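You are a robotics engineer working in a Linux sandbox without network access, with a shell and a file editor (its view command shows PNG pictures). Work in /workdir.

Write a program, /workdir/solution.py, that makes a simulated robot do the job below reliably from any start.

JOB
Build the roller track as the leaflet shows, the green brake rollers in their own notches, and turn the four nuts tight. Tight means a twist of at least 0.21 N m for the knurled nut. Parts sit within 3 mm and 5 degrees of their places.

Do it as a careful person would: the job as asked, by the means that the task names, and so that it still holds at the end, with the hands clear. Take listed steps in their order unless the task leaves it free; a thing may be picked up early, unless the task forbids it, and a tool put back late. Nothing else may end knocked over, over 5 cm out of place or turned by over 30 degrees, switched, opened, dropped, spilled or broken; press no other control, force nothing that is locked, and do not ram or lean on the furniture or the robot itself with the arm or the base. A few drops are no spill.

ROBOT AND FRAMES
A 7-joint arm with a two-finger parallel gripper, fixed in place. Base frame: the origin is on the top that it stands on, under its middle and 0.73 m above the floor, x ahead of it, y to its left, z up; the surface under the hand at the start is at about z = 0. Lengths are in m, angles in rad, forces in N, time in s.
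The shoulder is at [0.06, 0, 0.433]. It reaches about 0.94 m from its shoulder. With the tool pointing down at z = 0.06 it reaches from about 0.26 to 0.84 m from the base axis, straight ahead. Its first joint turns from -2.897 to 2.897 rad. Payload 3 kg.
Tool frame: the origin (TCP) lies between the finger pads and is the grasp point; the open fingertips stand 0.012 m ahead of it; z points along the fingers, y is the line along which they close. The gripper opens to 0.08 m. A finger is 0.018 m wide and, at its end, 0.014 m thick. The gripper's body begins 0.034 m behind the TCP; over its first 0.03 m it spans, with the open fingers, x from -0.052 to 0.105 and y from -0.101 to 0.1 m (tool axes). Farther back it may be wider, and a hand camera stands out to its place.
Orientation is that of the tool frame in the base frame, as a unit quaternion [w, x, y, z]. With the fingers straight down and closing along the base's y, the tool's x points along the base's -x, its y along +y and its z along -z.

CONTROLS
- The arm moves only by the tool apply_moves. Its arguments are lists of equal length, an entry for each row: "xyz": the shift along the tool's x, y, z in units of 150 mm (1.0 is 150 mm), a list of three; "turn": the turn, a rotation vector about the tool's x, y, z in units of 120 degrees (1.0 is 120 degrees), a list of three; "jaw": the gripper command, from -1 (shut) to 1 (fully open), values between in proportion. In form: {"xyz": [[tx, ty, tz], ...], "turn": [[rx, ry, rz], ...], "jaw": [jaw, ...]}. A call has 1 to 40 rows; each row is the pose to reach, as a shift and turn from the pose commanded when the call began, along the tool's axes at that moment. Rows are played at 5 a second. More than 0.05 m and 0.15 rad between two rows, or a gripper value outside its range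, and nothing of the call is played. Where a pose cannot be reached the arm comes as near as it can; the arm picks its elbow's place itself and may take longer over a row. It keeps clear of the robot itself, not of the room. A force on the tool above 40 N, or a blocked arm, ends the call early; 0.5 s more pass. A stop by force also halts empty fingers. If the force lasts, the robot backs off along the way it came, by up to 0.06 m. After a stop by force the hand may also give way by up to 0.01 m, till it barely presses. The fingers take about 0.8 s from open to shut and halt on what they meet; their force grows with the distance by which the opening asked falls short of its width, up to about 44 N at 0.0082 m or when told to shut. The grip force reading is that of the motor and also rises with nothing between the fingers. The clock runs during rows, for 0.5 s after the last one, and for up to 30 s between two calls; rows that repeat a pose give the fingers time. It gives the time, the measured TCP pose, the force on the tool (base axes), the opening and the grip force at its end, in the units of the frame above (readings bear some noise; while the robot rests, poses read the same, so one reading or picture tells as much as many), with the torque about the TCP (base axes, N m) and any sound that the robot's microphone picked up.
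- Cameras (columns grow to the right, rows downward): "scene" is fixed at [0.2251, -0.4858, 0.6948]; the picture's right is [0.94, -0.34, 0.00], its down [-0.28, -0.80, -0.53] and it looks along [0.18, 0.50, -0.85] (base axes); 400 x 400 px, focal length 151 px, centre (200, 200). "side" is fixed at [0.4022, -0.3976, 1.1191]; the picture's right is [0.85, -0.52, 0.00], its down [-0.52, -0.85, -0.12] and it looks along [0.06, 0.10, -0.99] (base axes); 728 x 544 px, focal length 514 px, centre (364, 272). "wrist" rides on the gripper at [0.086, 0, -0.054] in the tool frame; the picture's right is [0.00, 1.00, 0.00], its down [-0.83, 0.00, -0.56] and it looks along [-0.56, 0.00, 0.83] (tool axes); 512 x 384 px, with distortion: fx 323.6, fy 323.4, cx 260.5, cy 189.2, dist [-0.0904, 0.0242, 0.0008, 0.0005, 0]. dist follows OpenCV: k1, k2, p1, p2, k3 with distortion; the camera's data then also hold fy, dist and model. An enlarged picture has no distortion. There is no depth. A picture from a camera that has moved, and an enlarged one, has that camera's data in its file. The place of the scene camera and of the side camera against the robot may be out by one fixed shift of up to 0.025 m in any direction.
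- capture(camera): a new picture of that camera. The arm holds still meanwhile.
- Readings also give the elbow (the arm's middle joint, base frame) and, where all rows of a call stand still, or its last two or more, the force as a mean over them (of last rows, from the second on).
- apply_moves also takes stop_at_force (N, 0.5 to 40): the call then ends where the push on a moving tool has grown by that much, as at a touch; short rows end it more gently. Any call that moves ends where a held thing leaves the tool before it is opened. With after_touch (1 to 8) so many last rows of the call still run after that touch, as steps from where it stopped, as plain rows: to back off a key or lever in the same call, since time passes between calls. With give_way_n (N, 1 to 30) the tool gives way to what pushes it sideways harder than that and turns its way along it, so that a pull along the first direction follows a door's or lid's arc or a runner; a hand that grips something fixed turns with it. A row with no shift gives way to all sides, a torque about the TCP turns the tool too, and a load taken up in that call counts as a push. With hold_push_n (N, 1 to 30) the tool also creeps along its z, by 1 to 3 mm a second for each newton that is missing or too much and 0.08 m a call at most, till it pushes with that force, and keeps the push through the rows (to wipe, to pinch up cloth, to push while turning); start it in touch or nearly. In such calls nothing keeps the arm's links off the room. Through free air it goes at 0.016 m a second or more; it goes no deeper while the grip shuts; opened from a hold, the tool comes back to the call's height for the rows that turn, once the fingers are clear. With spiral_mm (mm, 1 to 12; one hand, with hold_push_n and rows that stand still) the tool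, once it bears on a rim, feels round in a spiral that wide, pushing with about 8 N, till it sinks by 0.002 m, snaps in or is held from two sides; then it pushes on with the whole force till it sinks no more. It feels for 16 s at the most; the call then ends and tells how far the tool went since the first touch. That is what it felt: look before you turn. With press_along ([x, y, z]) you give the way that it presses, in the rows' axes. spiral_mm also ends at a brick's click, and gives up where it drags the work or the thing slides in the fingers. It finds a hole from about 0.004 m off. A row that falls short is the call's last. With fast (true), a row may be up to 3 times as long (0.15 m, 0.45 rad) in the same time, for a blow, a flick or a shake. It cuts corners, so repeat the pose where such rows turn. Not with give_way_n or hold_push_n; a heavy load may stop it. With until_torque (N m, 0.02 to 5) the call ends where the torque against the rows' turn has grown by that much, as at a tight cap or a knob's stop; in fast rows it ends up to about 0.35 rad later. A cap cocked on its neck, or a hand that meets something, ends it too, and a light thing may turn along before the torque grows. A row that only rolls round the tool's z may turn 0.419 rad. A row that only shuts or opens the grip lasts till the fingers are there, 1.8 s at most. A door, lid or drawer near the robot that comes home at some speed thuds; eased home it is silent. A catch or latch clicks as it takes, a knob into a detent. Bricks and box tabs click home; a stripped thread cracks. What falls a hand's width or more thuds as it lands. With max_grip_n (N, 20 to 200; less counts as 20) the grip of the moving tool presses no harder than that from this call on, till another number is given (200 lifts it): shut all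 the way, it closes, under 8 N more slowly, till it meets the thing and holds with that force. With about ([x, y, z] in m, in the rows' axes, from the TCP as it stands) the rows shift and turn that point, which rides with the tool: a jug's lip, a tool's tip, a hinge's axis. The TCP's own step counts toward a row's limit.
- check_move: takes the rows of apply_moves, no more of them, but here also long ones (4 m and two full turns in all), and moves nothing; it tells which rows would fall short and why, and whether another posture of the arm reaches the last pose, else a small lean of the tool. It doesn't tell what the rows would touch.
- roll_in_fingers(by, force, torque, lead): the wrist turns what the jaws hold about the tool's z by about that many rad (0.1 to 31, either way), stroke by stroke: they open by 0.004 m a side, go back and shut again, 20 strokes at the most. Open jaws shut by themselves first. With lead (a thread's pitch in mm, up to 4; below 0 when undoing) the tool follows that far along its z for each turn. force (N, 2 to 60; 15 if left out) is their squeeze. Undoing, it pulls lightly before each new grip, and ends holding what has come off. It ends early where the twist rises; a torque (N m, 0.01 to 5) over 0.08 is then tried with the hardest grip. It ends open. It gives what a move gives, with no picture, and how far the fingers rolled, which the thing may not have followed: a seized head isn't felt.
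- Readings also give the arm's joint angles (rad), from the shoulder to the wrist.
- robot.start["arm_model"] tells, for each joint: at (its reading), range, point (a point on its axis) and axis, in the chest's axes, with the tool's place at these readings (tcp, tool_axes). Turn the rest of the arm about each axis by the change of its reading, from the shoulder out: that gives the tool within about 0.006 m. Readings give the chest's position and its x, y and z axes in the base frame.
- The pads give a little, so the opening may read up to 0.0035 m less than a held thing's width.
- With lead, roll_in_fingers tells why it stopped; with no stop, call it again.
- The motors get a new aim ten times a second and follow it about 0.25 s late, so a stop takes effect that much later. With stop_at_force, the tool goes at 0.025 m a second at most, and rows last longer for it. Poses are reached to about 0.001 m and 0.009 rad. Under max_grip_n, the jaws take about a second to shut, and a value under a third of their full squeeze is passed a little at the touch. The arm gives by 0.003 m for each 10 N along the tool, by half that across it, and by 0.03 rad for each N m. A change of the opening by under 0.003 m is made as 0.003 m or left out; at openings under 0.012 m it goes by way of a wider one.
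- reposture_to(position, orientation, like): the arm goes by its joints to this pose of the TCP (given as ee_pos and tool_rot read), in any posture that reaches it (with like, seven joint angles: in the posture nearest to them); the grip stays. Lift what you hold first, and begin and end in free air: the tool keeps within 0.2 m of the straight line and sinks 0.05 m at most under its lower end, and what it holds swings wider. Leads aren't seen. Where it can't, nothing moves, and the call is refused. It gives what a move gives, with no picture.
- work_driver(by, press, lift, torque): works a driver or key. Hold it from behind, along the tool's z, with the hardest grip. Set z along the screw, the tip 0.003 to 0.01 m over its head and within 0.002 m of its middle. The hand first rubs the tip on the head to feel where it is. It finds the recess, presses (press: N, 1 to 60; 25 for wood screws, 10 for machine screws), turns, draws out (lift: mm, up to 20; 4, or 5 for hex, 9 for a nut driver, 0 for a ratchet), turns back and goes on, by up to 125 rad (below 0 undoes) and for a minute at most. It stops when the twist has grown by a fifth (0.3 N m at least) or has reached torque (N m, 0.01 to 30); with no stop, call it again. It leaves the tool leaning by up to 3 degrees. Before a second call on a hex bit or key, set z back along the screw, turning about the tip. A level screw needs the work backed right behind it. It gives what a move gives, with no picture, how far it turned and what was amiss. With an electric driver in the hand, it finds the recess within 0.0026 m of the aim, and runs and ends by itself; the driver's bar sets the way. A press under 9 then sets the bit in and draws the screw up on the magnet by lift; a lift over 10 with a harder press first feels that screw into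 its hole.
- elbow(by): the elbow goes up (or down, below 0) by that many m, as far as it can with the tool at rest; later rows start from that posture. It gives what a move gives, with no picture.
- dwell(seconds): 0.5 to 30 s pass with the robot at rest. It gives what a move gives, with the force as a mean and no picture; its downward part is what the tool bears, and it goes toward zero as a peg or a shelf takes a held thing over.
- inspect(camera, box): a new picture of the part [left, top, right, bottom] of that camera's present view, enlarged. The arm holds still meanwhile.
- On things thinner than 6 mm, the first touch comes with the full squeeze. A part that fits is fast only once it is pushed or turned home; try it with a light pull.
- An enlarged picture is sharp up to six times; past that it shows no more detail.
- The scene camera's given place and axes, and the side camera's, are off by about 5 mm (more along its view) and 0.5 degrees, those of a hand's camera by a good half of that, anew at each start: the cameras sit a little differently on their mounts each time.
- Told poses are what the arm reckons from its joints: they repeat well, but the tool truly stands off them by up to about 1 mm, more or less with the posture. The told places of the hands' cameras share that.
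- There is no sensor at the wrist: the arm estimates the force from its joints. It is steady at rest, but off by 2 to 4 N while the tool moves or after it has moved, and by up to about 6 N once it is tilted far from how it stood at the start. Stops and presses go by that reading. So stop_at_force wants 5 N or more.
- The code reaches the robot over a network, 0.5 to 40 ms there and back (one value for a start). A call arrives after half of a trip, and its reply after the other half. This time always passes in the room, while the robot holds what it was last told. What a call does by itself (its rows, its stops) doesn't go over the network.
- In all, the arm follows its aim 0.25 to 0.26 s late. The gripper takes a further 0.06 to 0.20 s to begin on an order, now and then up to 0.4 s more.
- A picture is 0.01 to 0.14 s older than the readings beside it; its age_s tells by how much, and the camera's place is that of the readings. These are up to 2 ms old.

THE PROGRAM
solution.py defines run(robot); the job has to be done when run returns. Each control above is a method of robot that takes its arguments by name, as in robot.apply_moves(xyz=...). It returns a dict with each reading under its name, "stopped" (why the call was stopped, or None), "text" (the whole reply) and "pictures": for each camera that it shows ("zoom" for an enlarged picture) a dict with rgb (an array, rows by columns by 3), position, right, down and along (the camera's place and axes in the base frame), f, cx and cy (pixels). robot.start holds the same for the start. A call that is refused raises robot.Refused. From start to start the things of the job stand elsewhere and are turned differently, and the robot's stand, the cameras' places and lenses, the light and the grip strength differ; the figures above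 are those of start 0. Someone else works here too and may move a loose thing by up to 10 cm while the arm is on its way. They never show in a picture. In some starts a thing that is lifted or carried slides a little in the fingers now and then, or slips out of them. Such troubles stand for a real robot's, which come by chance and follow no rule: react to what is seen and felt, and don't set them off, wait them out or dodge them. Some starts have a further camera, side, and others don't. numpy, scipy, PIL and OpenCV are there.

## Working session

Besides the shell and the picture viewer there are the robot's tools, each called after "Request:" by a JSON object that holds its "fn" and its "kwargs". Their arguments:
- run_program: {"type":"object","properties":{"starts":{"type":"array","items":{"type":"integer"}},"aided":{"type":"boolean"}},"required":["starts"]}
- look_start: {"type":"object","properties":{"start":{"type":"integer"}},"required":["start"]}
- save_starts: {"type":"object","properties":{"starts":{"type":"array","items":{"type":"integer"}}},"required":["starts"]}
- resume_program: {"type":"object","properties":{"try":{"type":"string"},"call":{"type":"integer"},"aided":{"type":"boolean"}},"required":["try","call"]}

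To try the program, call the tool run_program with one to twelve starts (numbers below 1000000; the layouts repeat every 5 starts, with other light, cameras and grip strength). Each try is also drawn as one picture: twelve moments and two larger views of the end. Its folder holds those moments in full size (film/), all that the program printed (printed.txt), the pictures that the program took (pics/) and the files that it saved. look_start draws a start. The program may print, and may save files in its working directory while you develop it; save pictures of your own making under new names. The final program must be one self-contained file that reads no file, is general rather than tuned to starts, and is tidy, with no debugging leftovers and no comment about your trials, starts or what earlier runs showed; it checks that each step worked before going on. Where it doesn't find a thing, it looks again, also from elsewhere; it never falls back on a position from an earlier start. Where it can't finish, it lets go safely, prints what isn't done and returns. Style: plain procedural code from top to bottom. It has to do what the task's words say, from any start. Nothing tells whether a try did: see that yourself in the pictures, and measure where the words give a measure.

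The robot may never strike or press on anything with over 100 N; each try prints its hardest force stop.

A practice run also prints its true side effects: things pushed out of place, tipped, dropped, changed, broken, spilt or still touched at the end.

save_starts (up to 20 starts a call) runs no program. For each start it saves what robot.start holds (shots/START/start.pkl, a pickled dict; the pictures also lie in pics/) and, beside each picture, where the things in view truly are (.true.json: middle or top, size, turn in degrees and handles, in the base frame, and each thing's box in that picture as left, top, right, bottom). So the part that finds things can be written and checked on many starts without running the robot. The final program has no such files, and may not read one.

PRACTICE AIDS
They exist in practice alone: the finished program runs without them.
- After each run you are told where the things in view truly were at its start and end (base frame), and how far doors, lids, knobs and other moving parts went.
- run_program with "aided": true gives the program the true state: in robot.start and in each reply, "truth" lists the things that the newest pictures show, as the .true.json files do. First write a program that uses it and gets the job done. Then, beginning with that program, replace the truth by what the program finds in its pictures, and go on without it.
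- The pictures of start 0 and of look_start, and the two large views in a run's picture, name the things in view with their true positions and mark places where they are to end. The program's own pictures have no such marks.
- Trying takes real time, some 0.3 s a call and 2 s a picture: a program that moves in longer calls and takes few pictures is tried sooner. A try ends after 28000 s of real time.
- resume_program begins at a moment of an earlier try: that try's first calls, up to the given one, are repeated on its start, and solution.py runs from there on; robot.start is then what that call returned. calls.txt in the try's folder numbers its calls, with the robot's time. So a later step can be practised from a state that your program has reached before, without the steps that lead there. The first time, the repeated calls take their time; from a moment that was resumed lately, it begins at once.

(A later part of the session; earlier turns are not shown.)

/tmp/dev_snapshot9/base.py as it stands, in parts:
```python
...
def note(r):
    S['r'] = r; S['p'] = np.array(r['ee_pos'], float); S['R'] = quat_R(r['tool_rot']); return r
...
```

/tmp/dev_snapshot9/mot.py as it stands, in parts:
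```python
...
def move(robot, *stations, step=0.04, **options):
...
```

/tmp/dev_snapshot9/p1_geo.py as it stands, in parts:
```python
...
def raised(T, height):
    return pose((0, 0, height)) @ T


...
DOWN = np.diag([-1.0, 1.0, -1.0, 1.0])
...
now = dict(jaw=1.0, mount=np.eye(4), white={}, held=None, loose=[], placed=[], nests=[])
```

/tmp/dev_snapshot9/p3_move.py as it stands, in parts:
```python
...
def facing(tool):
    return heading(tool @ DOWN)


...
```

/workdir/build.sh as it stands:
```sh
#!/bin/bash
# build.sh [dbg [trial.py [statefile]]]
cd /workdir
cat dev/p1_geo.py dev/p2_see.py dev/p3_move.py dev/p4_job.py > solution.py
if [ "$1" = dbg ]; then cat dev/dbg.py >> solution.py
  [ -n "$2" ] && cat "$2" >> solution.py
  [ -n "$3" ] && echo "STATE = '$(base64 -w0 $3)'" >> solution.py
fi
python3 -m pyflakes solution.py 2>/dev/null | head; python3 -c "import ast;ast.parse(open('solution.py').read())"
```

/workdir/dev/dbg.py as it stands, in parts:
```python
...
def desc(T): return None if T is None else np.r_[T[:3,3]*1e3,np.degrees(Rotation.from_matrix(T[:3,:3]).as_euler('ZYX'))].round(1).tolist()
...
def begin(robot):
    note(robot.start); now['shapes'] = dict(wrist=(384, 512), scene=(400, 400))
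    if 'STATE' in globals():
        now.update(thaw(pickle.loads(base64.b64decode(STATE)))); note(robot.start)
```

Request:
{"fn": "run_program", "kwargs": {"starts": [0,5,3,1], "aided": true}}

```text
start 0: the program ran to its end; ended at 1364 s after 1045 calls; force stops 3, the hardest at 40 N; side effects: none; picture: runs/055_start0/film.png
truly, at the start (base frame, m): steel roller middle [0.213, -0.208, 0.026], turned 0.0 degrees; steel roller middle [0.783, -0.208, 0.026], turned 0.0 degrees; steel roller middle [0.121, -0.208, 0.026], turned 0.0 degrees; green brake roller middle [0.829, -0.208, 0.026], turned 0.0 degrees; steel roller middle [0.737, -0.208, 0.026], turned 0.0 degrees; steel roller middle [0.075, -0.208, 0.026], turned 0.0 degrees; green brake roller middle [0.875, -0.208, 0.026], turned 0.0 degrees; steel roller middle [0.167, -0.208, 0.026], turned 0.0 degrees; end stop middle [-0.045, -0.25, 0.038], turned 0.0 degrees; guide rail middle [0.331, -0.405, 0.009], turned 6.0 degrees; guide rail middle [0.637, -0.343, 0.009], turned -1.0 degrees; knurled nut middle [-0.02, -0.379, 0.009], turned -91.0 degrees; knurled nut middle [0.08, -0.354, 0.009], turned -57.0 degrees; knurled nut middle [0.024, -0.289, 0.009], turned -117.0 degrees; knurled nut middle [0.006, -0.226, 0.009], turned -89.0 degrees; track leaflet middle [0.439, 0.022, 0.133], turned -1.0 degrees
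truly, at the end (base frame, m): steel roller middle [0.213, -0.208, 0.026], turned 0.0 degrees; steel roller middle [0.783, -0.208, 0.026], turned 0.0 degrees; steel roller middle [0.121, -0.208, 0.026], turned 0.0 degrees; green brake roller middle [0.829, -0.208, 0.026], turned 0.0 degrees; steel roller middle [0.737, -0.208, 0.026], turned 0.0 degrees; steel roller middle [0.075, -0.208, 0.026], turned 0.0 degrees; green brake roller middle [0.875, -0.208, 0.026], turned 0.0 degrees; steel roller middle [0.167, -0.208, 0.026], turned 0.0 degrees; end stop middle [-0.045, -0.255, 0.038], turned 0.0 degrees; guide rail middle [0.474, -0.287, 0.054], turned 0.0 degrees; guide rail middle [0.475, -0.124, 0.054], turned 0.0 degrees; knurled nut middle [0.661, -0.286, 0.071], turned -114.0 degrees; knurled nut middle [0.289, -0.286, 0.071], turned -77.0 degrees; knurled nut middle [0.289, -0.124, 0.071], turned -86.0 degrees; knurled nut middle [0.661, -0.124, 0.071], turned -70.0 degrees; track leaflet middle [0.439, 0.022, 0.133], turned -1.0 degrees
51 DROP rail [0.3315, -0.4042, 0.0573]
51 insert [0.0, -81.0, 54.0, 0.0, 0.0, 0.0]) -> False
60 search rail, [331.8, -404.2, 48.5, 5.6, -0.2, -0. -> ([330.8, -399.7, 9.3, 5.9, -0.
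RES [288.0, -285.0] free 0.12 -0.08 -0.02 tight 0.76 again 0.6 0.7 0.86 [(-73.0, 0.071), -75.0, -76.0, -77.0]
292 install nut, [-186.0, -81.0, 71.0, 0.0, 0.0, 0.0]) -> True
RES [289.0, -123.0] free 0.04 0.13 0.03 tight 0.76 again 0.63 0.52 0.56 [(-82.0, 0.071), -83.0, -85.0, -86.0]
499 install nut, [-186.0, 81.0, 71.0, 0.0, 0.0, 0.0]) -> True
RES [660.0, -286.0] free -0.06 0.13 0.03 tight 0.82 again 0.9 0.65 0.53 [(-108.0, 0.071), -112.0, -113.0, -114.0]
757 install nut, [186.0, -81.0, 71.0, 0.0, 0.0, 0.0]) -> True
773 pick nut, [6.1, -225.8, 8.7, 46.6, 0.0, 0.0], ( -> False
783 search nut, [6.1, -225.8, 8.7, 46.6, 0.0, 0.0]) -> ([8.0, -223.3, 8.4, 0.0, -1.0,
RES [661.0, -124.0] free 0.12 -0.05 -0.06 tight 0.57 again 0.81 0.72 0.53 [(-65.0, 0.071), -67.0, -69.0, -70.0]
1045 install nut, [186.0, 81.0, 71.0, 0.0, 0.0, 0.0]) -> True
clock 1363.5 calls 1045 views 60 real 1723 j5 (1.346, 228)

start 5: the program ran to its end; ended at 1605 s after 1219 calls; force stops 1, the hardest at 40 N; side effects: none; picture: runs/055_start5/film.png
truly, at the start (base frame, m): steel roller middle [0.213, -0.208, 0.026], turned 0.0 degrees; steel roller middle [0.783, -0.208, 0.026], turned 0.0 degrees; steel roller middle [0.121, -0.208, 0.026], turned 0.0 degrees; green brake roller middle [0.829, -0.208, 0.026], turned 0.0 degrees; steel roller middle [0.737, -0.208, 0.026], turned 0.0 degrees; steel roller middle [0.075, -0.208, 0.026], turned 0.0 degrees; green brake roller middle [0.875, -0.208, 0.026], turned 0.0 degrees; steel roller middle [0.167, -0.208, 0.026], turned 0.0 degrees; end stop middle [-0.045, -0.25, 0.038], turned 0.0 degrees; guide rail middle [0.331, -0.405, 0.009], turned 6.0 degrees; guide rail middle [0.637, -0.343, 0.009], turned -1.0 degrees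; knurled nut middle [-0.02, -0.379, 0.009], turned -91.0 degrees; knurled nut middle [0.08, -0.354, 0.009], turned -57.0 degrees; knurled nut middle [0.024, -0.289, 0.009], turned -117.0 degrees; knurled nut middle [0.006, -0.226, 0.009], turned -89.0 degrees
truly, at the end (base frame, m): steel roller middle [0.213, -0.208, 0.026], turned 0.0 degrees; steel roller middle [0.783, -0.208, 0.026], turned 0.0 degrees; steel roller middle [0.121, -0.208, 0.026], turned 0.0 degrees; green brake roller middle [0.829, -0.208, 0.026], turned 0.0 degrees; steel roller middle [0.737, -0.208, 0.026], turned 0.0 degrees; steel roller middle [0.075, -0.208, 0.026], turned 0.0 degrees; green brake roller middle [0.875, -0.208, 0.026], turned 0.0 degrees; steel roller middle [0.167, -0.208, 0.026], turned 0.0 degrees; end stop middle [-0.045, -0.25, 0.038], turned 0.0 degrees; guide rail middle [0.474, -0.286, 0.054], turned 0.0 degrees; guide rail middle [0.474, -0.124, 0.054], turned 0.0 degrees; knurled nut middle [0.661, -0.286, 0.071], turned -102.0 degrees; knurled nut middle [0.289, -0.286, 0.071], turned -69.0 degrees; knurled nut middle [0.289, -0.124, 0.071], turned -80.0 degrees; knurled nut middle [0.661, -0.124, 0.071], turned -69.0 degrees; track leaflet middle [0.439, 0.022, 0.133], turned -1.0 degrees
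53 DROP rail [0.4051, -0.3435, 0.1136]
53 insert [0.0, -81.0, 54.0, 0.0, 0.0, 0.0]) -> False
62 search rail, [405.2, -343.6, 105.1, 2.4, 0.1, -0. -> ([369.9, -372.6, 9.7, 3.6, -0.
71 DROP rail [0.3993, -0.3491, 0.1123]
71 insert [0.0, -81.0, 54.0, 0.0, 0.0, 0.0]) -> False
80 search rail, [399.1, -349.1, 103.8, 2.5, 0.2, -0. -> ([368.5, -375.5, 9.8, 3.7, -0.
RES [287.0, -286.0] free 0.01 0.16 0.1 tight 0.32 again 0.5 0.09 0.54 [(-68.0, 0.071), -69.0, -69.0, -69.0]
361 install nut, [-186.0, -81.0, 71.0, 0.0, 0.0, 0.0]) -> True
RES [288.0, -124.0] free 0.1 0.19 -0.03 tight 0.34 again 0.19 0.21 0.37 [(-78.0, 0.071), -79.0, -79.0, -80.0]
574 install nut, [-186.0, 81.0, 71.0, 0.0, 0.0, 0.0]) -> True
RES [659.0, -287.0] free 0.06 -0.03 0.05 tight 0.35 again 0.42 0.34 0.29 [(-100.0, 0.071), -101.0, -101.0, -102.0]
889 install nut, [186.0, -81.0, 71.0, 0.0, 0.0, 0.0]) -> True
910 set_down  -> [268.1, -410.0, 8.7, 5.6, 0.0,
918 search nut, [268.1, -410.0, 8.7, 5.6, 0.0, -0.2]) -> ([266.9, -408.4, 11.8, -47.0, 
932 set_down  -> [263.3, -410.4, 15.0, -174.0, 
940 search nut, [263.3, -410.4, 15.0, -174.0, -81.4,  -> ([260.4, -409.1, 13.3, 2.6, 88
954 set_down  -> [340.2, -402.2, 9.8, 5.7, 12.4
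962 search nut, [340.2, -402.2, 9.8, 5.7, 12.4, -0.2] -> ([336.4, -401.1, 9.3, 42.9, -2
RES [660.0, -125.0] free 0.04 -0.01 0.02 tight 0.38 again 0.35 0.3 0.3 [(-66.0, 0.071), -67.0, -68.0, -69.0]
1219 install nut, [186.0, 81.0, 71.0, 0.0, 0.0, 0.0]) -> True
clock 1604.9 calls 1219 views 76 real 2063 j5 (1.761, 924)

start 3: the program ran to its end; ended at 1344 s after 727 calls; force stops 2, the hardest at 40 N; side effects: none; picture: runs/055_start3/film.png
truly, at the start (base frame, m): steel roller middle [0.213, -0.208, 0.026], turned 0.0 degrees; steel roller middle [0.783, -0.208, 0.026], turned 0.0 degrees; steel roller middle [0.121, -0.208, 0.026], turned 0.0 degrees; green brake roller middle [0.829, -0.208, 0.026], turned 0.0 degrees; steel roller middle [0.737, -0.208, 0.026], turned 0.0 degrees; steel roller middle [0.075, -0.208, 0.026], turned 0.0 degrees; green brake roller middle [0.875, -0.208, 0.026], turned 0.0 degrees; steel roller middle [0.167, -0.208, 0.026], turned 0.0 degrees; end stop middle [-0.045, -0.25, 0.038], turned 0.0 degrees; guide rail middle [0.254, -0.381, 0.009], turned 9.0 degrees; guide rail middle [0.689, -0.389, 0.009], turned 13.0 degrees; knurled nut middle [0.02, -0.406, 0.009], turned -85.0 degrees; knurled nut middle [-0.005, -0.29, 0.009], turned -92.0 degrees; knurled nut middle [0.023, -0.207, 0.009], turned -111.0 degrees; knurled nut middle [0.009, -0.142, 0.009], turned -52.0 degrees; track leaflet middle [0.399, 0.074, 0.133], turned 8.0 degrees
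truly, at the end (base frame, m): steel roller middle [0.213, -0.208, 0.026], turned 0.0 degrees; steel roller middle [0.783, -0.208, 0.026], turned 0.0 degrees; steel roller middle [0.121, -0.208, 0.026], turned 0.0 degrees; green brake roller middle [0.829, -0.208, 0.026], turned 0.0 degrees; steel roller middle [0.737, -0.208, 0.026], turned 0.0 degrees; steel roller middle [0.075, -0.208, 0.026], turned 0.0 degrees; green brake roller middle [0.875, -0.208, 0.026], turned 0.0 degrees; steel roller middle [0.167, -0.208, 0.026], turned 0.0 degrees; end stop middle [-0.045, -0.219, 0.038], turned 0.0 degrees; guide rail middle [0.475, -0.286, 0.054], turned 0.0 degrees; guide rail middle [0.475, -0.124, 0.054], turned 0.0 degrees; knurled nut middle [0.289, -0.286, 0.071], turned -97.0 degrees; knurled nut middle [0.289, -0.124, 0.071], turned -47.0 degrees; knurled nut middle [0.023, -0.207, 0.009], turned -111.0 degrees; knurled nut middle [0.009, -0.142, 0.009], turned -52.0 degrees; orange t-shirt middle [-0.487, -0.144, 0.002], its own corners (two of the hem, then the upper outer ends) [[-0.592, -0.409, 0.002], [-0.269, -0.328, 0.002], [-0.269, 0.029, 0.003], [-0.759, -0.093, 0.003]], the middle of its top edge [-0.536, 0.053, 0.002], 100% lying open
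RES [289.0, -285.0] free 0.03 0.14 0.17 tight 0.47 again 0.52 0.32 0.41 [(-94.0, 0.071), -95.0, -96.0, -97.0]
273 install nut, [-186.0, -81.0, 71.0, 0.0, 0.0, 0.0]) -> True
RES [289.0, -123.0] free -0.05 0.09 0.01 tight 0.37 again 0.42 0.24 0.28 [(-45.0, 0.071), -46.0, -46.0, -47.0]
553 install nut, [-186.0, 81.0, 71.0, 0.0, 0.0, 0.0]) -> True
556 pick nut, [23.4, -205.9, 8.7, 55.3, 0.0, 0.0],  -> False
566 search nut, [23.4, -205.9, 8.7, 55.3, 0.0, 0.0]) -> ([23.0, -206.5, 9.2, 88.6, 0.7
567 pick nut, [23.0, -206.5, 9.2, 88.6, 0.7, 1.5],  -> False
577 search nut, [23.0, -206.5, 9.2, 88.6, 0.7, 1.5]) -> ([22.9, -206.0, 9.0, 97.6, -0.
578 pick nut, [22.9, -206.0, 9.0, 97.6, -0.2, 2.0], -> False
588 search nut, [22.9, -206.0, 9.0, 97.6, -0.2, 2.0]) -> ([22.9, -206.4, 9.4, 113.5, -0
594 pick nut, [22.9, -206.4, 9.4, 113.5, -0.8, 1.6] -> False
598 pick nut, [23.4, -206.2, 8.7, 53.9, 0.0, 0.0],  -> False
608 search nut, [23.4, -206.2, 8.7, 53.9, 0.0, 0.0]) -> ([23.0, -206.5, 9.2, 116.1, -0
614 pick nut, [23.0, -206.5, 9.2, 116.1, -0.8, 0.9] -> False
623 search nut, [23.0, -206.5, 9.2, 116.1, -0.8, 0.9] -> ([23.1, -206.4, 9.3, 97.7, -0.
624 pick nut, [23.1, -206.4, 9.3, 97.7, -0.5, 1.9], -> False
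634 search nut, [23.1, -206.4, 9.3, 97.7, -0.5, 1.9]) -> ([22.9, -206.2, 8.9, 115.8, -0
640 pick nut, [22.9, -206.2, 8.9, 115.8, -0.2, 1.7] -> False
644 pick nut, [23.2, -205.9, 8.7, 53.8, 0.0, 0.0],  -> False
654 search nut, [23.2, -205.9, 8.7, 53.8, 0.0, 0.0]) -> ([23.1, -206.2, 8.8, 88.4, -0.
655 pick nut, [23.1, -206.2, 8.8, 88.4, -0.6, 2.5], -> False
665 search nut, [23.1, -206.2, 8.8, 88.4, -0.6, 2.5]) -> ([23.0, -206.4, 9.1, 116.3, -1
671 pick nut, [23.0, -206.4, 9.1, 116.3, -1.0, 1.1] -> False
680 search nut, [23.0, -206.4, 9.1, 116.3, -1.0, 1.1] -> ([23.0, -206.5, 9.3, 116.2, 0.
686 pick nut, [23.0, -206.5, 9.3, 116.2, 0.1, 2.3], -> False
686 install nut, [186.0, -81.0, 71.0, 0.0, 0.0, 0.0]) -> False
690 pick nut, [23.2, -206.2, 8.7, 53.8, 0.0, 0.0],  -> False
700 search nut, [23.2, -206.2, 8.7, 53.8, 0.0, 0.0]) -> ([23.0, -206.1, 8.9, 55.0, 0.8
701 pick nut, [23.0, -206.1, 8.9, 55.0, 0.8, 1.4],  -> False
711 search nut, [23.0, -206.1, 8.9, 55.0, 0.8, 1.4]) -> ([23.1, -206.4, 9.2, 113.5, -1
717 pick nut, [23.1, -206.4, 9.2, 113.5, -1.0, 1.7] -> False
726 search nut, [23.1, -206.4, 9.2, 113.5, -1.0, 1.7] -> ([23.0, -206.2, 8.9, 110.8, -0
RuntimeError: too many failures
clock 1344.0 calls 727 views 86 real 1772 j5 (1.173, 252)

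start 1: the program ran to its end; ended at 1619 s after 1428 calls; force stops 8, the hardest at 44 N; side effects: none; picture: runs/055_start1/film.png
truly, at the start (base frame, m): steel roller middle [0.213, -0.208, 0.026], turned 0.0 degrees; steel roller middle [0.783, -0.208, 0.026], turned 0.0 degrees; steel roller middle [0.121, -0.208, 0.026], turned 0.0 degrees; green brake roller middle [0.829, -0.208, 0.026], turned 0.0 degrees; steel roller middle [0.737, -0.208, 0.026], turned 0.0 degrees; steel roller middle [0.075, -0.208, 0.026], turned 0.0 degrees; green brake roller middle [0.875, -0.208, 0.026], turned 0.0 degrees; steel roller middle [0.167, -0.208, 0.026], turned 0.0 degrees; end stop middle [-0.045, -0.25, 0.038], turned 0.0 degrees; guide rail middle [0.377, -0.415, 0.009], turned 1.0 degrees; guide rail middle [0.644, -0.357, 0.009], turned 5.0 degrees; knurled nut middle [0.155, -0.348, 0.009], turned -115.0 degrees; knurled nut middle [0.067, -0.37, 0.009], turned -63.0 degrees; knurled nut middle [0.021, -0.286, 0.009], turned -83.0 degrees; knurled nut middle [-0.002, -0.151, 0.009], turned -66.0 degrees; track leaflet middle [0.419, 0.027, 0.133], turned -5.0 degrees
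truly, at the end (base frame, m): steel roller middle [0.213, -0.208, 0.026], turned 0.0 degrees; steel roller middle [0.783, -0.208, 0.026], turned 0.0 degrees; steel roller middle [0.121, -0.208, 0.026], turned 0.0 degrees; green brake roller middle [0.829, -0.208, 0.026], turned 0.0 degrees; steel roller middle [0.737, -0.208, 0.026], turned 0.0 degrees; steel roller middle [0.075, -0.208, 0.026], turned 0.0 degrees; green brake roller middle [0.875, -0.208, 0.026], turned 0.0 degrees; steel roller middle [0.167, -0.208, 0.026], turned 0.0 degrees; end stop middle [-0.044, -0.288, 0.038], turned 0.0 degrees; guide rail middle [0.475, -0.287, 0.054], turned 0.0 degrees; guide rail middle [0.475, -0.123, 0.054], turned 0.0 degrees; knurled nut middle [0.289, -0.286, 0.071], turned -125.0 degrees; knurled nut middle [0.289, -0.124, 0.071], turned -71.0 degrees; knurled nut middle [0.661, -0.286, 0.071], turned -50.0 degrees; knurled nut middle [0.318, -0.415, 0.009], turned 113.0 degrees; track leaflet middle [0.419, 0.027, 0.133], turned -5.0 degrees
124.0, -125.0]
292 install nut, [-186.0, -81.0, 71.0, 0.0, 0.0, 0.0]) -> True
RES [289.0, -124.0] free 0.14 0.08 0.22 tight 0.48 again 0.21 0.52 0.42 [(-68.0, 0.071), -70.0, -70.0, -71.0]
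502 install nut, [-186.0, 81.0, 71.0, 0.0, 0.0, 0.0]) -> True
RES [661.0, -286.0] free 0.05 0.11 0.09 tight 0.42 again 0.33 0.43 0.51 [(-47.0, 0.071), -48.0, -49.0, -50.0]
788 install nut, [186.0, -81.0, 71.0, 0.0, 0.0, 0.0]) -> True
799 search nut, [-2.0, -150.7, 8.7, 84.5, 0.0, 0.0]) -> ([-2.1, -150.0, 8.3, 65.8, -1.
806 pick nut, [-2.1, -150.0, 8.3, 65.8, -1.0, 1.3], -> False
815 search nut, [-2.1, -150.0, 8.3, 65.8, -1.0, 1.3]) -> ([-2.1, -150.4, 8.2, 106.6, -2
824 pick nut, [-2.1, -150.4, 8.2, 106.6, -2.5, -0.0 -> False
833 search nut, [-2.1, -150.4, 8.2, 106.6, -2.5, -0.0 -> ([-2.1, -150.0, 8.3, 65.7, -0.
847 pick nut, [-2.1, -150.0, 8.3, 65.7, -0.7, 0.1], -> False
857 search nut, [-2.1, -150.0, 8.3, 65.7, -0.7, 0.1]) -> ([-2.3, -150.5, 8.6, -0.0, -1.
874 pick nut, [-2.3, -150.5, 8.6, -0.0, -1.1, 0.6], -> False
886 search nut, [-2.3, -150.5, 8.6, -0.0, -1.1, 0.6]) -> ([-2.1, -150.7, 8.8, 0.0, 0.2,
900 pick nut, [-2.1, -150.7, 8.8, 0.0, 0.2, 2.2], ( -> False
909 search nut, [-2.1, -150.7, 8.8, 0.0, 0.2, 2.2]) -> ([-2.0, -150.5, 8.6, 97.9, -1.
919 pick nut, [-2.0, -150.5, 8.6, 97.9, -1.9, 0.4], -> False
928 search nut, [-2.0, -150.5, 8.6, 97.9, -1.9, 0.4]) -> ([-2.1, -150.9, 8.7, 94.6, -0.
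945 pick nut, [-2.1, -150.9, 8.7, 94.6, -0.9, -0.8] -> False
954 search nut, [-2.1, -150.9, 8.7, 94.6, -0.9, -0.8] -> ([-0.6, -163.4, 8.4, -0.0, -0.
971 set_down  -> [381.6, -414.5, 8.8, 1.5, 0.0,
999 search nut, [381.6, -414.5, 8.8, 1.5, 0.0, 0.1]) -> ([381.5, -414.7, 8.9, 37.7, -0
1056 insert [186.0, 81.0, 78.0, 0.0, 0.0, 0.0]) -> False
1090 set_down  -> [317.5, -415.3, 8.9, 46.3, -0.
1113 search nut, [317.5, -415.3, 8.9, 46.3, -0.1, 0.3] -> ([317.5, -415.0, 9.6, 0.0, 0.2
1170 insert [186.0, 81.0, 78.0, 0.0, 0.0, 0.0]) -> False
1202 set_down  -> [317.1, -415.3, 8.9, 46.7, 0.0
1225 search nut, [317.1, -415.3, 8.9, 46.7, 0.0, -0.2] -> ([317.5, -414.8, 8.7, 85.0, -1
1283 insert [186.0, 81.0, 78.0, 0.0, 0.0, 0.0]) -> False
1314 set_down  -> [317.8, -414.9, 8.6, 46.5, -0.
1337 search nut, [317.8, -414.9, 8.6, 46.5, -0.2, 0.0] -> ([317.8, -414.4, 8.9, 177.2, -
1395 insert [186.0, 81.0, 78.0, 0.0, 0.0, 0.0]) -> False
1428 set_down  -> [317.8, -415.3, 11.3, 46.2, -0
1428 install nut, [186.0, 81.0, 71.0, 0.0, 0.0, 0.0]) -> False
clock 1619.1 calls 1428 views 107 real 2184 j5 (2.878, 1165)
```

```bash
cd /workdir; grep -h "wring" runs/055_start5/log.txt | grep '<-' | awk '{printf "%s ", $NF}'; echo; grep -o "w 0.02[5-7].* G [0-9.]*" runs/055_start5/log.txt | tail -3; ./lg 055_start1 945 1060 230 | grep -v "truth held\|view " | cut -c1-230 | head -120
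```

```text
0.006667 0.1567 0.1033 0.28 0.1933 0.3233 0.4967 0.09333 0.5367 0.1 0.1867 -0.03333 0.34 0.1933 0.2133 0.3667 0.06 -0.03333 0.05 0.2767 0.2867 0.3533 0.42 0.3433 0.2933 0.03667 -0.01333 0.02 0.38 0.3467 0.3033 0.3033 
w 0.0257 F [1.3, -0.1, -3.3] M 0.31 G 20.9
w 0.0264 F [0.4, 1.6, -1.9] M 0.41 G 20.8
w 0.0267 F [2.2, 1.6, -0.9] M 0.44 G 21.2
[ 945 1348.9] . apply 5 [-0.4,-166.7,104.6,94.8,-34.3,-0.0] w 0.0 F [0.2,1.1,-1.2] M 0.21 G 21.7 q [-2.1,0.3,0.2,2.9,-0.5,0.6,-3.0] 
[ 945 1348.9] <- pick False
[ 946 1350.4] . apply 1 [-0.4,-166.5,104.8,94.8,-34.4,0.0] w 0.0801 F [-0.2,1.0,-1.3] M 0.2 G 0.1
[ 946 1350.4] search (,nut,[-2.1,-150.9,8.7,94.6,-0.9,-0.8])
[ 947 1352.5] . apply 8 [-23.2,-305.9,222.3,89.8,0.2,-0.1] w 0.0801 F [-0.2,-0.7,0.0] M -0.02 G 0.0 q [-2.0,-0.2,0.2,3.0,0.1,0.4,-3.5] 
[ 948 1352.5] detect_astray ((view83),nut,[-2.1,-150.9,33.0,0.0,0.0,0.0],1.5,0.35)
[ 948 1352.5] <- detect_astray ([-2.5,-182.8,34.0,-180.0,-0.5,171.6])
[ 948 1352.5] examine (,nut,[-2.5,-182.8,34.0,-180.0,-0.5,171.6])
[ 949 1356.1] . apply 5 [50.7,-308.0,160.5,90.2,0.0,0.0] w 0.0801 F [-0.6,0.8,0.4] M -0.08 G 0.0 q [-1.9,0.1,0.2,3.0,-0.2,0.1,-3.0] 
[ 951 1357.9] . apply 6 [-55.2,-286.9,159.3,90.2,0.0,-0.2] w 0.0801 F [1.0,-0.8,-1.5] M 0.0 G 0.0 q [-2.2,0.1,0.2,3.0,-0.2,0.1,-3.4] 
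[ 953 1359.4] . apply 5 [-128.2,-242.8,160.4,89.8,-0.2,0.0] w 0.0801 F [0.2,-1.1,1.2] M 0.11 G 0.0 q [-2.5,0.1,0.2,3.0,-0.2,0.1,-3.7] 
[ 954 1359.4] detect_astray ((view84,view85,view86),nut,[-2.5,-182.8,34.0,-180.0,-0.5,171.6],0.057,0.45)
[ 954 1359.4] <- detect_astray ([-0.6,-163.4,8.4,-0.0,-0.1,1.1])
[ 954 1359.4] <- examine ([-0.6,-163.4,8.4,-0.0,-0.1,1.1],(view84,view85,view86))
[ 954 1359.4] <- search ([-0.6,-163.4,8.4,-0.0,-0.1,1.1],(view84,view85,view86))
[ 954 1359.4] pick (,nut,[-0.6,-163.4,8.4,-0.0,-0.1,1.1],(view84,view85,view86))
[ 955 1359.4] check 9 would fall short: row 9 (row 9: the arm would meet the robot's body; short by 0.007 m and 0.0 rad; no clear posture reaches the last pose from here; it does with the tool turned by [0.052,0.244,0.07] rad abou
[ 956 1359.4] handiest [-0.4,-167.4,16.6,92.4,-17.2,0.0] 0.032
[ 957 1371.0] . apply 8 [0.8,-188.8,83.3,92.1,-16.8,0.1] w 0.0801 F [0.4,0.8,-0.8] M 0.06 G 0.0 q [-1.9,0.4,-0.2,3.0,-0.9,0.1,-2.7] 
[ 958 1371.0] fit ((view87),nut,[-0.6,-163.4,8.7,-0.0,0.0,0.0]) -> ([-0.7,-163.6,8.7,-0.0,0.0,0.0],0.7201)
[ 959 1372.2] . apply 1 [1.0,-188.6,83.0,92.3,-16.9,0.2] w 0.0319 F [0.4,0.8,-0.8] M 0.04 G 0.1
[ 960 1373.1] . apply 2 [-1.1,-176.3,46.0,92.1,-17.3,0.4] w 0.0319 F [-0.1,0.4,-0.7] M 0.21 G 0.1
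[ 961 1373.8] . apply 1 [0.3,-176.8,45.0,92.8,-17.5,-0.3] w 0.0319 F [-1.2,0.9,-0.9] M 0.12 G 0.1
[ 962 1376.0] . apply 8 s9 [-0.2,-168.4,19.7,92.6,-17.1,-0.1] w 0.0319 F [0.9,0.7,-0.1] M 0.1 G 0.1 q [-1.5,0.8,-0.4,2.8,-1.0,-0.3,-2.6] 
[ 963 1377.1] . apply 1 [-0.3,-168.4,19.6,92.1,-17.2,-0.1] w 0.0255 F [1.1,0.6,0.0] M 0.15 G 28.1
[ 964 1378.6] . apply 2 [0.0,-174.1,51.1,92.2,-17.1,-0.2] w 0.0255 F [-0.1,-0.6,-0.8] M -0.13 G 27.7
[ 964 1378.6] <- pick True
[ 964 1378.6] set_down ()
[ 965 1378.6] handiest [377.3,-414.5,19.2,1.5,-17.2,0.0] 0.0375
[ 966 1383.4] . apply 19 [378.8,-412.6,33.9,1.9,-16.9,-0.0] w 0.0255 F [0.0,-0.3,0.3] M 0.05 G 27.7 q [-1.0,1.0,-0.2,1.7,-2.1,-0.5,1.1] 
[ 967 1384.1] . apply 1 [377.3,-414.8,35.6,1.7,-16.9,-0.0] w 0.0255 F [-0.2,-0.4,-0.1] M 0.04 G 28.0
[ 968 1386.9] . apply 10 s9 [376.8,-414.7,19.7,1.5,-17.1,0.1] w 0.0255 F [-0.4,-0.7,1.9] M -0.14 G 28.0 q [-1.0,1.0,-0.2,1.7,-2.1,-0.5,1.1] stopped in row 10: TOUCH
[ 969 1387.8] . apply 1 [376.8,-414.7,19.6,1.5,-17.1,0.1] w 0.0365 F [0.0,-0.8,1.5] M -0.13 G 0.0
[ 970 1389.0] . apply 3 [368.5,-414.7,47.9,1.5,-17.2,0.1] w 0.0365 F [0.4,-1.0,-0.7] M 0.01 G 0.1
[ 971 1390.1] . apply 1 [368.5,-414.8,47.8,1.5,-17.2,0.1] w 0.0801 F [0.2,-0.9,-0.7] M 0.0 G 0.1
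[ 971 1390.1] <- set_down [381.6,-414.5,8.8,1.5,0.0,0.1]
[ 971 1390.1] search (,nut,[381.6,-414.5,8.8,1.5,0.0,0.1])
[ 972 1391.6] . apply 15 [369.2,-426.1,125.9,16.6,-14.9,-2.8] w 0.0801 F [-1.3,-0.7,-0.8] M 0.13 G 0.1 q [-1.2,0.8,0.1,1.7,-2.9,-0.6,1.5] 
[ 973 1392.6] . apply 2 [332.2,-374.1,125.3,16.5,-14.8,-3.0] w 0.0801 F [0.4,-0.7,-0.5] M 0.05 G 0.0
[ 974 1393.9] . apply 12 [342.4,-399.0,144.6,31.8,-11.8,-3.9] w 0.0801 F [-0.5,-0.7,0.9] M -0.05 G 0.1 q [-1.2,0.7,0.1,1.8,-2.9,-0.6,1.3] 
[ 975 1394.8] . apply 2 [317.0,-362.6,144.8,31.8,-11.6,-4.3] w 0.0801 F [-0.2,-0.2,-0.7] M 0.07 G 0.0
[ 976 1395.9] . apply 10 [328.3,-385.1,157.2,42.9,-9.1,-5.1] w 0.0801 F [-0.9,0.0,-0.1] M -0.1 G 0.1 q [-1.1,0.7,0.0,1.9,-2.8,-0.6,1.0] 
[ 977 1396.7] . apply 1 [308.2,-356.7,158.1,42.8,-9.0,-5.3] w 0.0801 F [-0.7,-0.6,0.2] M -0.07 G 0.0
[ 978 1396.7] detect_astray ((view88),nut,[381.6,-414.5,33.0,0.0,0.0,0.0],1.5,0.35)
[ 978 1396.7] <- detect_astray ([379.9,-414.3,9.8,9.4,2.0,1.4])
[ 978 1396.7] examine (,nut,[379.9,-414.3,9.8,9.4,2.0,1.4])
[ 979 1399.8] . apply 9 [347.8,-365.2,150.3,57.5,-5.8,-4.6] w 0.0801 F [-0.8,0.2,0.2] M -0.03 G 0.0 q [-1.0,0.7,-0.0,1.9,-2.9,-0.6,0.9] 
[ 980 1400.5] . apply 1 [326.9,-339.5,150.0,57.4,-5.7,-4.8] w 0.0801 F [0.0,0.3,0.6] M -0.07 G 0.0
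[ 981 1401.7] . apply 7 [359.8,-353.0,144.7,66.9,-3.7,-4.0] w 0.0801 F [-1.3,-0.3,1.1] M -0.01 G 0.1 q [-0.9,0.7,-0.1,1.9,-2.8,-0.6,0.8] 
[ 982 1402.4] . apply 1 [339.1,-328.5,144.8,66.8,-3.6,-4.1] w 0.0801 F [-0.4,0.0,0.5] M 0.02 G 0.2
[ 983 1403.5] . apply 6 [371.2,-347.3,140.3,74.9,-2.0,-3.3] w 0.0801 F [-0.2,-0.6,0.7] M 0.01 G 0.0 q [-0.8,0.7,-0.2,1.9,-2.8,-0.6,0.7] 
[ 984 1404.2] . apply 1 [349.0,-322.6,141.1,74.9,-1.9,-3.6] w 0.0801 F [1.2,-0.7,-0.1] M 0.02 G 0.0
[ 986 1405.4] . apply 5 [363.0,-353.2,136.4,82.1,-0.4,-2.2] w 0.0801 F [-1.3,0.8,0.4] M -0.01 G 0.1 q [-0.8,0.7,-0.2,1.9,-2.9,-0.6,0.6] 
[ 987 1406.1] . apply 1 [341.9,-328.2,136.2,82.0,-0.3,-2.3] w 0.0801 F [0.5,-1.6,0.2] M 0.07 G 0.1
[ 988 1407.2] . apply 5 [359.6,-356.9,135.0,86.2,0.2,-1.5] w 0.0801 F [0.1,-0.5,0.4] M 0.0 G 0.0 q [-0.7,0.7,-0.2,1.9,-2.9,-0.6,0.5] 
[ 989 1407.9] . apply 1 [338.8,-331.8,134.4,86.2,0.3,-1.7] w 0.0801 F [0.7,-0.8,0.0] M -0.03 G 0.0
[ 990 1409.1] . apply 4 [358.1,-357.9,134.5,88.2,0.6,-1.0] w 0.0801 F [-0.3,-0.4,0.0] M 0.05 G 0.1
[ 991 1409.8] . apply 1 [337.0,-332.0,133.9,88.0,0.7,-1.1] w 0.0801 F [0.1,-0.4,0.9] M 0.05 G 0.0
[ 993 1411.1] . apply 4 [323.7,-377.3,134.5,89.6,0.5,-0.5] w 0.0801 F [0.4,0.5,0.4] M -0.07 G 0.1
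[ 994 1411.8] . apply 1 [306.9,-352.2,134.3,89.6,0.6,-0.6] w 0.0801 F [-0.4,-1.2,-0.3] M -0.05 G 0.0
[ 995 1412.9] . apply 4 [317.8,-378.8,134.7,90.2,0.5,-0.5] w 0.0801 F [-0.2,-0.8,-0.2] M -0.03 G 0.1
[ 996 1413.7] . apply 1 [301.7,-354.7,135.4,90.1,0.7,-0.7] w 0.0801 F [0.3,0.4,-0.7] M -0.03 G 0.2
[ 997 1414.8] . apply 4 [316.0,-378.5,133.9,90.1,0.3,-0.2] w 0.0801 F [0.0,1.2,-0.3] M 0.0 G 0.0
[ 998 1415.5] . apply 1 [301.0,-354.4,134.4,90.0,0.5,-0.2] w 0.0801 F [1.2,-0.5,-0.3] M 0.05 G 0.1
[ 999 1415.5] detect_astray ((view89,view90,view91),nut,[379.9,-414.3,9.8,9.4,2.0,1.4],0.057,0.45)
[ 999 1415.5] <- detect_astray ([381.5,-414.7,8.9,37.7,-0.6,-3.0])
[ 999 1415.5] <- examine ([381.5,-414.7,8.9,37.7,-0.6,-3.0],(view89,view90,view91))
[ 999 1415.5] <- search ([381.5,-414.7,8.9,37.7,-0.6,-3.0],(view89,view90,view91))
[ 999 1415.5] pick (,nut,[381.5,-414.7,8.9,37.7,-0.6,-3.0],(view89,view90,view91))
[1000 1415.5] check 7 would fall short: row 3,4,5,6,7 (row 3: joint 5,6 at its end (1 is at the shoulder); short by 0.024 m and 0.087 rad; another posture of the arm reaches the last pose)
[1001 1415.5] check 8 would fall short: row 3,4,5,6,7,8 (row 3: joint 5,6 at its end (1 is at the shoulder); short by 0.009 m and 0.035 rad; another posture of the arm reaches the last pose)
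[1002 1415.5] check 7 would fall short: row 3,4,5,6,7 (row 3: joint 5,6 at its end (1 is at the shoulder); short by 0.024 m and 0.07 rad; another posture of the arm reaches the last pose)
[1003 1415.5] check 9 would fall short: row 4,5,6,7,8,9 (row 4: joint 5,6 at its end (1 is at the shoulder); short by 0.019 m and 0.105 rad; another posture of the arm reaches the last pose)
[1004 1415.5] check 7 would fall short: row 3,4,5,6,7 (row 3: joint 5,6 at its end (1 is at the shoulder); short by 0.024 m and 0.052 rad; another posture of the arm reaches the last pose)
[1005 1415.5] check 9 would fall short: row 4,5,6,7,8,9 (row 4: joint 5,6 at its end (1 is at the shoulder); short by 0.019 m and 0.105 rad; another posture of the arm reaches the last pose)
[1006 1415.5] check 7 would fall short: row 3,4,5,6,7 (row 3: joint 5,6 at its end (1 is at the shoulder); short by 0.024 m and 0.035 rad; another posture of the arm reaches the last pose)
[1007 1415.5] check 10 would fall short: row 4,5,6,7,8,9,10 (row 4: joint 5,6 at its end (1 is at the shoulder); short by 0.009 m and 0.052 rad; another posture of the arm reaches the last pose)
[1008 1415.5] check 7 would fall short: row 3,4,5,6,7 (row 3: joint 5,6 at its end (1 is at the shoulder); short by 0.024 m and 0.017 rad; another posture of the arm reaches the last pose)
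[1009 1415.5] check 10 would fall short: row 4,5,6,7,8,9,10 (row 4: joint 5,6 at its end (1 is at the shoulder); short by 0.009 m and 0.052 rad; another posture of the arm reaches the last pose)
[1010 1415.5] check 7 would fall short: row 3,4,5,6,7 (row 3: joint 5,6 at its end (1 is at the shoulder); short by 0.024 m and 0.017 rad; another posture of the arm reaches the last pose)
[1011 1415.5] check 11 would fall short: row 5,6,7,8,9,10,11 (row 5: joint 5,6 at its end (1 is at the shoulder); short by 0.016 m and 0.122 rad; another posture of the arm reaches the last pose)
[1012 1415.5] check 7 would fall short: row 3,4,5,6,7 (row 3: joint 5,6 at its end (1 is at the shoulder); short by 0.024 m and 0.035 rad; another posture of the arm reaches the last pose)
[1013 1415.5] check 12 would fall short: row 5,6,7,8,9,10,11,12 (row 5: joint 5,6 at its end (1 is at the shoulder); short by 0.008 m and 0.07 rad; another posture of the arm reaches the last pose)
[1014 1415.5] check 7 would fall short: row 3,4,5,6,7 (row 3: joint 5,6 at its end (1 is at the shoulder); short by 0.024 m and 0.052 rad; another posture of the arm reaches the last pose)
[1015 1415.5] check 12 would fall short: row 5,6,7,8,9,10,11,12 (row 5: joint 5,6 at its end (1 is at the shoulder); short by 0.008 m and 0.07 rad; another posture of the arm reaches the last pose)
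[1016 1415.5] check 7 would fall short: row 3,4,5,6,7 (row 3: joint 5,6 at its end (1 is at the shoulder); short by 0.024 m and 0.07 rad; another posture of the arm reaches the last pose)
[1017 1415.5] check 13 would fall short: row 6,7,8,9,10,11,12,13 (row 6: joint 5,6 at its end (1 is at the shoulder); short by 0.013 m and 0.122 rad; another posture of the arm reaches the last pose)
[1018 1415.5] check 14 would fall short: row 6,7,8,9,10,11,12,13,14 (row 6: joint 5,6 at its end (1 is at the shoulder); short by 0.007 m and 0.07 rad; another posture of the arm reaches the last pose)
[1019 1415.5] check 14 would fall short: row 6,7,8,9,10,11,12,13,14 (row 6: joint 5,6 at its end (1 is at the shoulder); short by 0.007 m and 0.07 rad; another posture of the arm reaches the last pose)
[1020 1415.5] check 15 would fall short: row 7,8,9,10,11,12,13,14,15 (row 7: joint 5,6 at its end (1 is at the shoulder); short by 0.011 m and 0.122 rad; another posture of the arm reaches the last pose)
[1021 1415.5] check 16 would fall short: row 7,8,9,10,11,12,13,14,15,16 (row 7: joint 5,6 at its end (1 is at the shoulder); short by 0.006 m and 0.07 rad; another posture of the arm reaches the last pose)
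[1022 1415.5] check 16 would fall short: row 7,8,9,10,11,12,13,14,15,16 (row 7: joint 5,6 at its end (1 is at the shoulder); short by 0.006 m and 0.07 rad; another posture of the arm reaches the last pose)
[1023 1415.5] check 17 would fall short: row 8,9,10,11,12,13,14,15,16,17 (row 8: joint 5,6 at its end (1 is at the shoulder); short by 0.01 m and 0.122 rad; another posture of the arm reaches the last pose)
[1024 1415.5] check 18 would fall short: row 8,9,10,11,12,13,14,15,16,17,18 (row 8: joint 5,6 at its end (1 is at the shoulder); short by 0.005 m and 0.07 rad; another posture of the arm reaches the last pose)
[1025 1415.5] check 18 would fall short: row 8,9,10,11,12,13,14,15,16,17,18 (row 8: joint 5,6 at its end (1 is at the shoulder); short by 0.005 m and 0.07 rad; another posture of the arm reaches the last pose)
[1026 1415.5] check 19 would fall short: row 9,10,11,12,13,14,15,16,17,18,19 (row 9: joint 5,6 at its end (1 is at the shoulder); short by 0.009 m and 0.122 rad; another posture of the arm reaches the last pose)
[1027 1415.5] check 20 would fall short: row 9,10,11,12,13,14,15,16,17,18,19,20 (row 9: joint 5,6 at its end (1 is at the shoulder); short by 0.005 m and 0.07 rad; another posture of the arm reaches the last pose)
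[1028 1415.5] check 20 would fall short: row 9,10,11,12,13,14,15,16,17,18,19,20 (row 9: joint 5,6 at its end (1 is at the shoulder); short by 0.005 m and 0.07 rad; another posture of the arm reaches the last pose)
[1029 1415.5] check 21 would fall short: row 10,11,12,13,14,15,16,17,18,19,20,21 (row 10: joint 5,6 at its end (1 is at the shoulder); short by 0.008 m and 0.122 rad; another posture of the arm reaches the last pose)
[1030 1415.5] check 21 would fall short: row 10,11,12,13,14,15,16,17,18,19,20,21 (row 10: joint 5,6 at its end (1 is at the shoulder); short by 0.008 m and 0.14 rad; another posture of the arm reaches the last pose)
[1031 1415.5] check 22 would fall short: row 10,11,12,13,14,15,16,17,18,19,20,21,22 (row 10: joint 5,6 at its end (1 is at the shoulder); short by 0.005 m and 0.07 rad; another posture of the arm reaches the last pose)
[1032 1415.5] check 23 would fall short: row 11,12,13,14,15,16,17,18,19,20,21,22,23 (row 11: joint 5,6 at its end (1 is at the shoulder); short by 0.007 m and 0.122 rad; another posture of the arm reaches the last pose)
[1033 1415.5] check 24 would fall short: row 12,13,14,15,16,17,18,19,20,21,22,23,24 (row 12: joint 5,6 at its end (1 is at the shoulder); short by 0.004 m and 0.07 rad; another posture of the arm reaches the last pose)
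[1034 1415.5] check 24 would fall short: row 12,13,14,15,16,17,18,19,20,21,22,23,24 (row 12: joint 5,6 at its end (1 is at the shoulder); short by 0.004 m and 0.07 rad; another posture of the arm reaches the last pose)
[1035 1415.5] check 26 would fall short: row 14,15,16,17,18,19,20,21,22,23,24,25,26 (row 14: joint 5,6 at its end (1 is at the shoulder); short by 0.007 m and 0.122 rad; another posture of the arm reaches the last pose)
[1036 1415.5] check 26 would fall short: row 14,15,16,17,18,19,20,21,22,23,24,25,26 (row 14: joint 5,6 at its end (1 is at the shoulder); short by 0.007 m and 0.122 rad; another posture of the arm reaches the last pose)
[1037 1415.5] check 26 would fall short: row 14,15,16,17,18,19,20,21,22,23,24,25,26 (row 14: joint 5,6 at its end (1 is at the shoulder); short by 0.007 m and 0.14 rad; another posture of the arm reaches the last pose)
[1038 1415.5] check 28 would fall short: row 15,16,17,18,19,20,21,22,23,24,25,26,27,28 (row 15: joint 5,6 at its end (1 is at the shoulder); short by 0.006 m and 0.122 rad; another posture of the arm reaches the last pose)
[1039 1415.5] check 28 would fall short: row 15,16,17,18,19,20,21,22,23,24,25,26,27,28 (row 15: joint 5,6,7 at its end (1 is at the shoulder); short by 0.006 m and 0.122 rad; another posture of the arm reaches the last pose)
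[1040 1415.5] check 28 would fall short: row 14,15,16,17,18,19,20,21,22,23,24,25,26,27,28 (row 14: joint 5,6,7 at its end (1 is at the shoulder); short by 0.004 m and 0.07 rad; another posture of the arm reaches the last pose)
[1041 1415.5] check 30 would fall short: row 15,16,17,18,19,20,21,22,23,24,25,26,27,28,29,30 (row 15: joint 5,6,7 at its end (1 is at the shoulder); short by 0.004 m and 0.07 rad; another posture of the arm reaches the last pose)
[1042 1415.5] check 30 would fall short: row 15,16,17,18,19,20,21,22,23,24,25,26,27,28,29,30 (row 15: joint 6,7 at its end (1 is at the shoulder); short by 0.004 m and 0.07 rad; another posture of the arm reaches the last pose)
[1043 1415.5] handiest [381.5,-414.7,16.5,68.6,8.6,0.0] 0.04
[1044 1421.5] . apply 6 [383.8,-410.2,51.1,68.6,8.5,-0.0] w 0.0801 F [-0.5,-0.4,1.4] M -0.01 G 0.1 q [-0.6,1.0,-0.4,1.6,-2.7,-0.6,0.8] 
[1045 1421.5] fit ((view92),nut,[381.5,-414.7,8.7,37.7,0.0,0.0]) -> ([381.2,-414.7,8.7,37.7,0.0,0.0],0.9776)
[1046 1422.7] . apply 1 [383.4,-409.9,50.7,68.6,8.5,-0.0] w 0.04 F [-0.5,-0.6,1.2] M -0.03 G 0.0
[1047 1423.4] . apply 1 [382.2,-410.9,45.5,68.6,8.5,-0.0] w 0.04 F [-1.4,0.4,0.6] M 0.01 G 0.1
[1048 1425.5] . apply 8 s9 [380.8,-414.7,17.2,68.6,8.4,0.1] w 0.04 F [-1.3,-1.1,0.9] M 0.0 G 0.1 q [-0.6,1.1,-0.5,1.5,-2.6,-0.5,0.7] 
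[1049 1426.4] . apply 1 [380.8,-414.7,17.2,68.6,8.4,0.1] w 0.0275 F [-1.0,-1.2,0.9] M 0.04 G 27.6
[1050 1427.4] . apply 2 [382.4,-411.1,48.7,68.6,8.4,0.1] w 0.0275 F [0.1,-0.8,-0.1] M 0.07 G 28.6
```

```bash
cd /workdir; ls runs/055_start1/*.state; cat > dev/t_r.py <<'E'
def trial(robot):
    begin(robot)
    print(np.round(now['reply']['joint angles'], 2), desc(now['tool'] @ DOWN))
    def attempt(T, name):
        q = now['reply']['joint angles']
        x, y, z, w = Rotation.from_matrix(T[:3, :3]).as_quat()
        a = np.arctan2(T[1, 3], T[0, 3])
        like = [a, 0.3, 0, 2.3, 0, 0.6, a - facing(T)]
        try:
            r = note(robot.reposture_to(position=T[:3, 3].tolist(), orientation=[w, x, y, z], like=like))
            print(name, 'ok', np.round(r['joint angles'], 2), desc(now['tool'] @ DOWN), r['stopped'])
            return True
        except robot.Refused as e:
            print(name, 'refused', str(e)[:300])
    if attempt(now['tool'], 'here'): return
    for up in (0.1, 0.1):
        move(robot, raised(now['tool'], up)); print(np.round(now['reply']['joint angles'], 2), desc(now['tool'] @ DOWN))
        if attempt(now['tool'], 'up'): return
E
./build.sh dbg dev/t_r.py runs/055_start1/s0788.state
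```

```text
runs/055_start1/s0021.state
runs/055_start1/s0040.state
runs/055_start1/s0080.state
runs/055_start1/s0292.state
runs/055_start1/s0502.state
runs/055_start1/s0788.state
```

Request:
{"fn": "resume_program", "kwargs": {"try": "055_start1", "call": 998}}

```text
start 1: the program ran to its end; ended at 1420 s after 1 calls; force stops 8, the hardest at 44 N; side effects: none; picture: runs/056_start1/film.png
truly, at the start (base frame, m): steel roller middle [0.213, -0.208, 0.026], turned 0.0 degrees; steel roller middle [0.783, -0.208, 0.026], turned 0.0 degrees; steel roller middle [0.121, -0.208, 0.026], turned 0.0 degrees; green brake roller middle [0.829, -0.208, 0.026], turned 0.0 degrees; steel roller middle [0.737, -0.208, 0.026], turned 0.0 degrees; steel roller middle [0.075, -0.208, 0.026], turned 0.0 degrees; green brake roller middle [0.875, -0.208, 0.026], turned 0.0 degrees; steel roller middle [0.167, -0.208, 0.026], turned 0.0 degrees; end stop middle [-0.045, -0.25, 0.038], turned 0.0 degrees; guide rail middle [0.377, -0.415, 0.009], turned 1.0 degrees; guide rail middle [0.644, -0.357, 0.009], turned 5.0 degrees; knurled nut middle [0.155, -0.348, 0.009], turned -115.0 degrees; knurled nut middle [0.067, -0.37, 0.009], turned -63.0 degrees; knurled nut middle [0.021, -0.286, 0.009], turned -83.0 degrees; knurled nut middle [-0.002, -0.151, 0.009], turned -66.0 degrees; track leaflet middle [0.419, 0.027, 0.133], turned -5.0 degrees
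truly, at the end (base frame, m): steel roller middle [0.213, -0.208, 0.026], turned 0.0 degrees; steel roller middle [0.783, -0.208, 0.026], turned 0.0 degrees; steel roller middle [0.121, -0.208, 0.026], turned 0.0 degrees; green brake roller middle [0.829, -0.208, 0.026], turned 0.0 degrees; steel roller middle [0.737, -0.208, 0.026], turned 0.0 degrees; steel roller middle [0.075, -0.208, 0.026], turned 0.0 degrees; green brake roller middle [0.875, -0.208, 0.026], turned 0.0 degrees; steel roller middle [0.167, -0.208, 0.026], turned 0.0 degrees; end stop middle [-0.044, -0.288, 0.038], turned 0.0 degrees; guide rail middle [0.475, -0.287, 0.054], turned 0.0 degrees; guide rail middle [0.475, -0.123, 0.054], turned 0.0 degrees; knurled nut middle [0.289, -0.286, 0.071], turned -125.0 degrees; knurled nut middle [0.289, -0.124, 0.071], turned -71.0 degrees; knurled nut middle [0.661, -0.286, 0.071], turned -50.0 degrees; knurled nut middle [0.381, -0.415, 0.009], turned -156.0 degrees; track leaflet middle [0.419, 0.027, 0.133], turned -5.0 degrees
[-0.76  0.66 -0.3   2.01 -2.78 -0.52  0.25] [300.8, -354.6, 134.6, 90.0, 0.5, -0.2]
here ok [-1.27  0.36  0.22  2.59 -0.38  0.2  -2.26] [300.8, -354.6, 134.8, 90.0, 0.4, -0.2] None
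clock 1419.6 calls 1 views 0 real 1824 j5 (0.382, 1)
```

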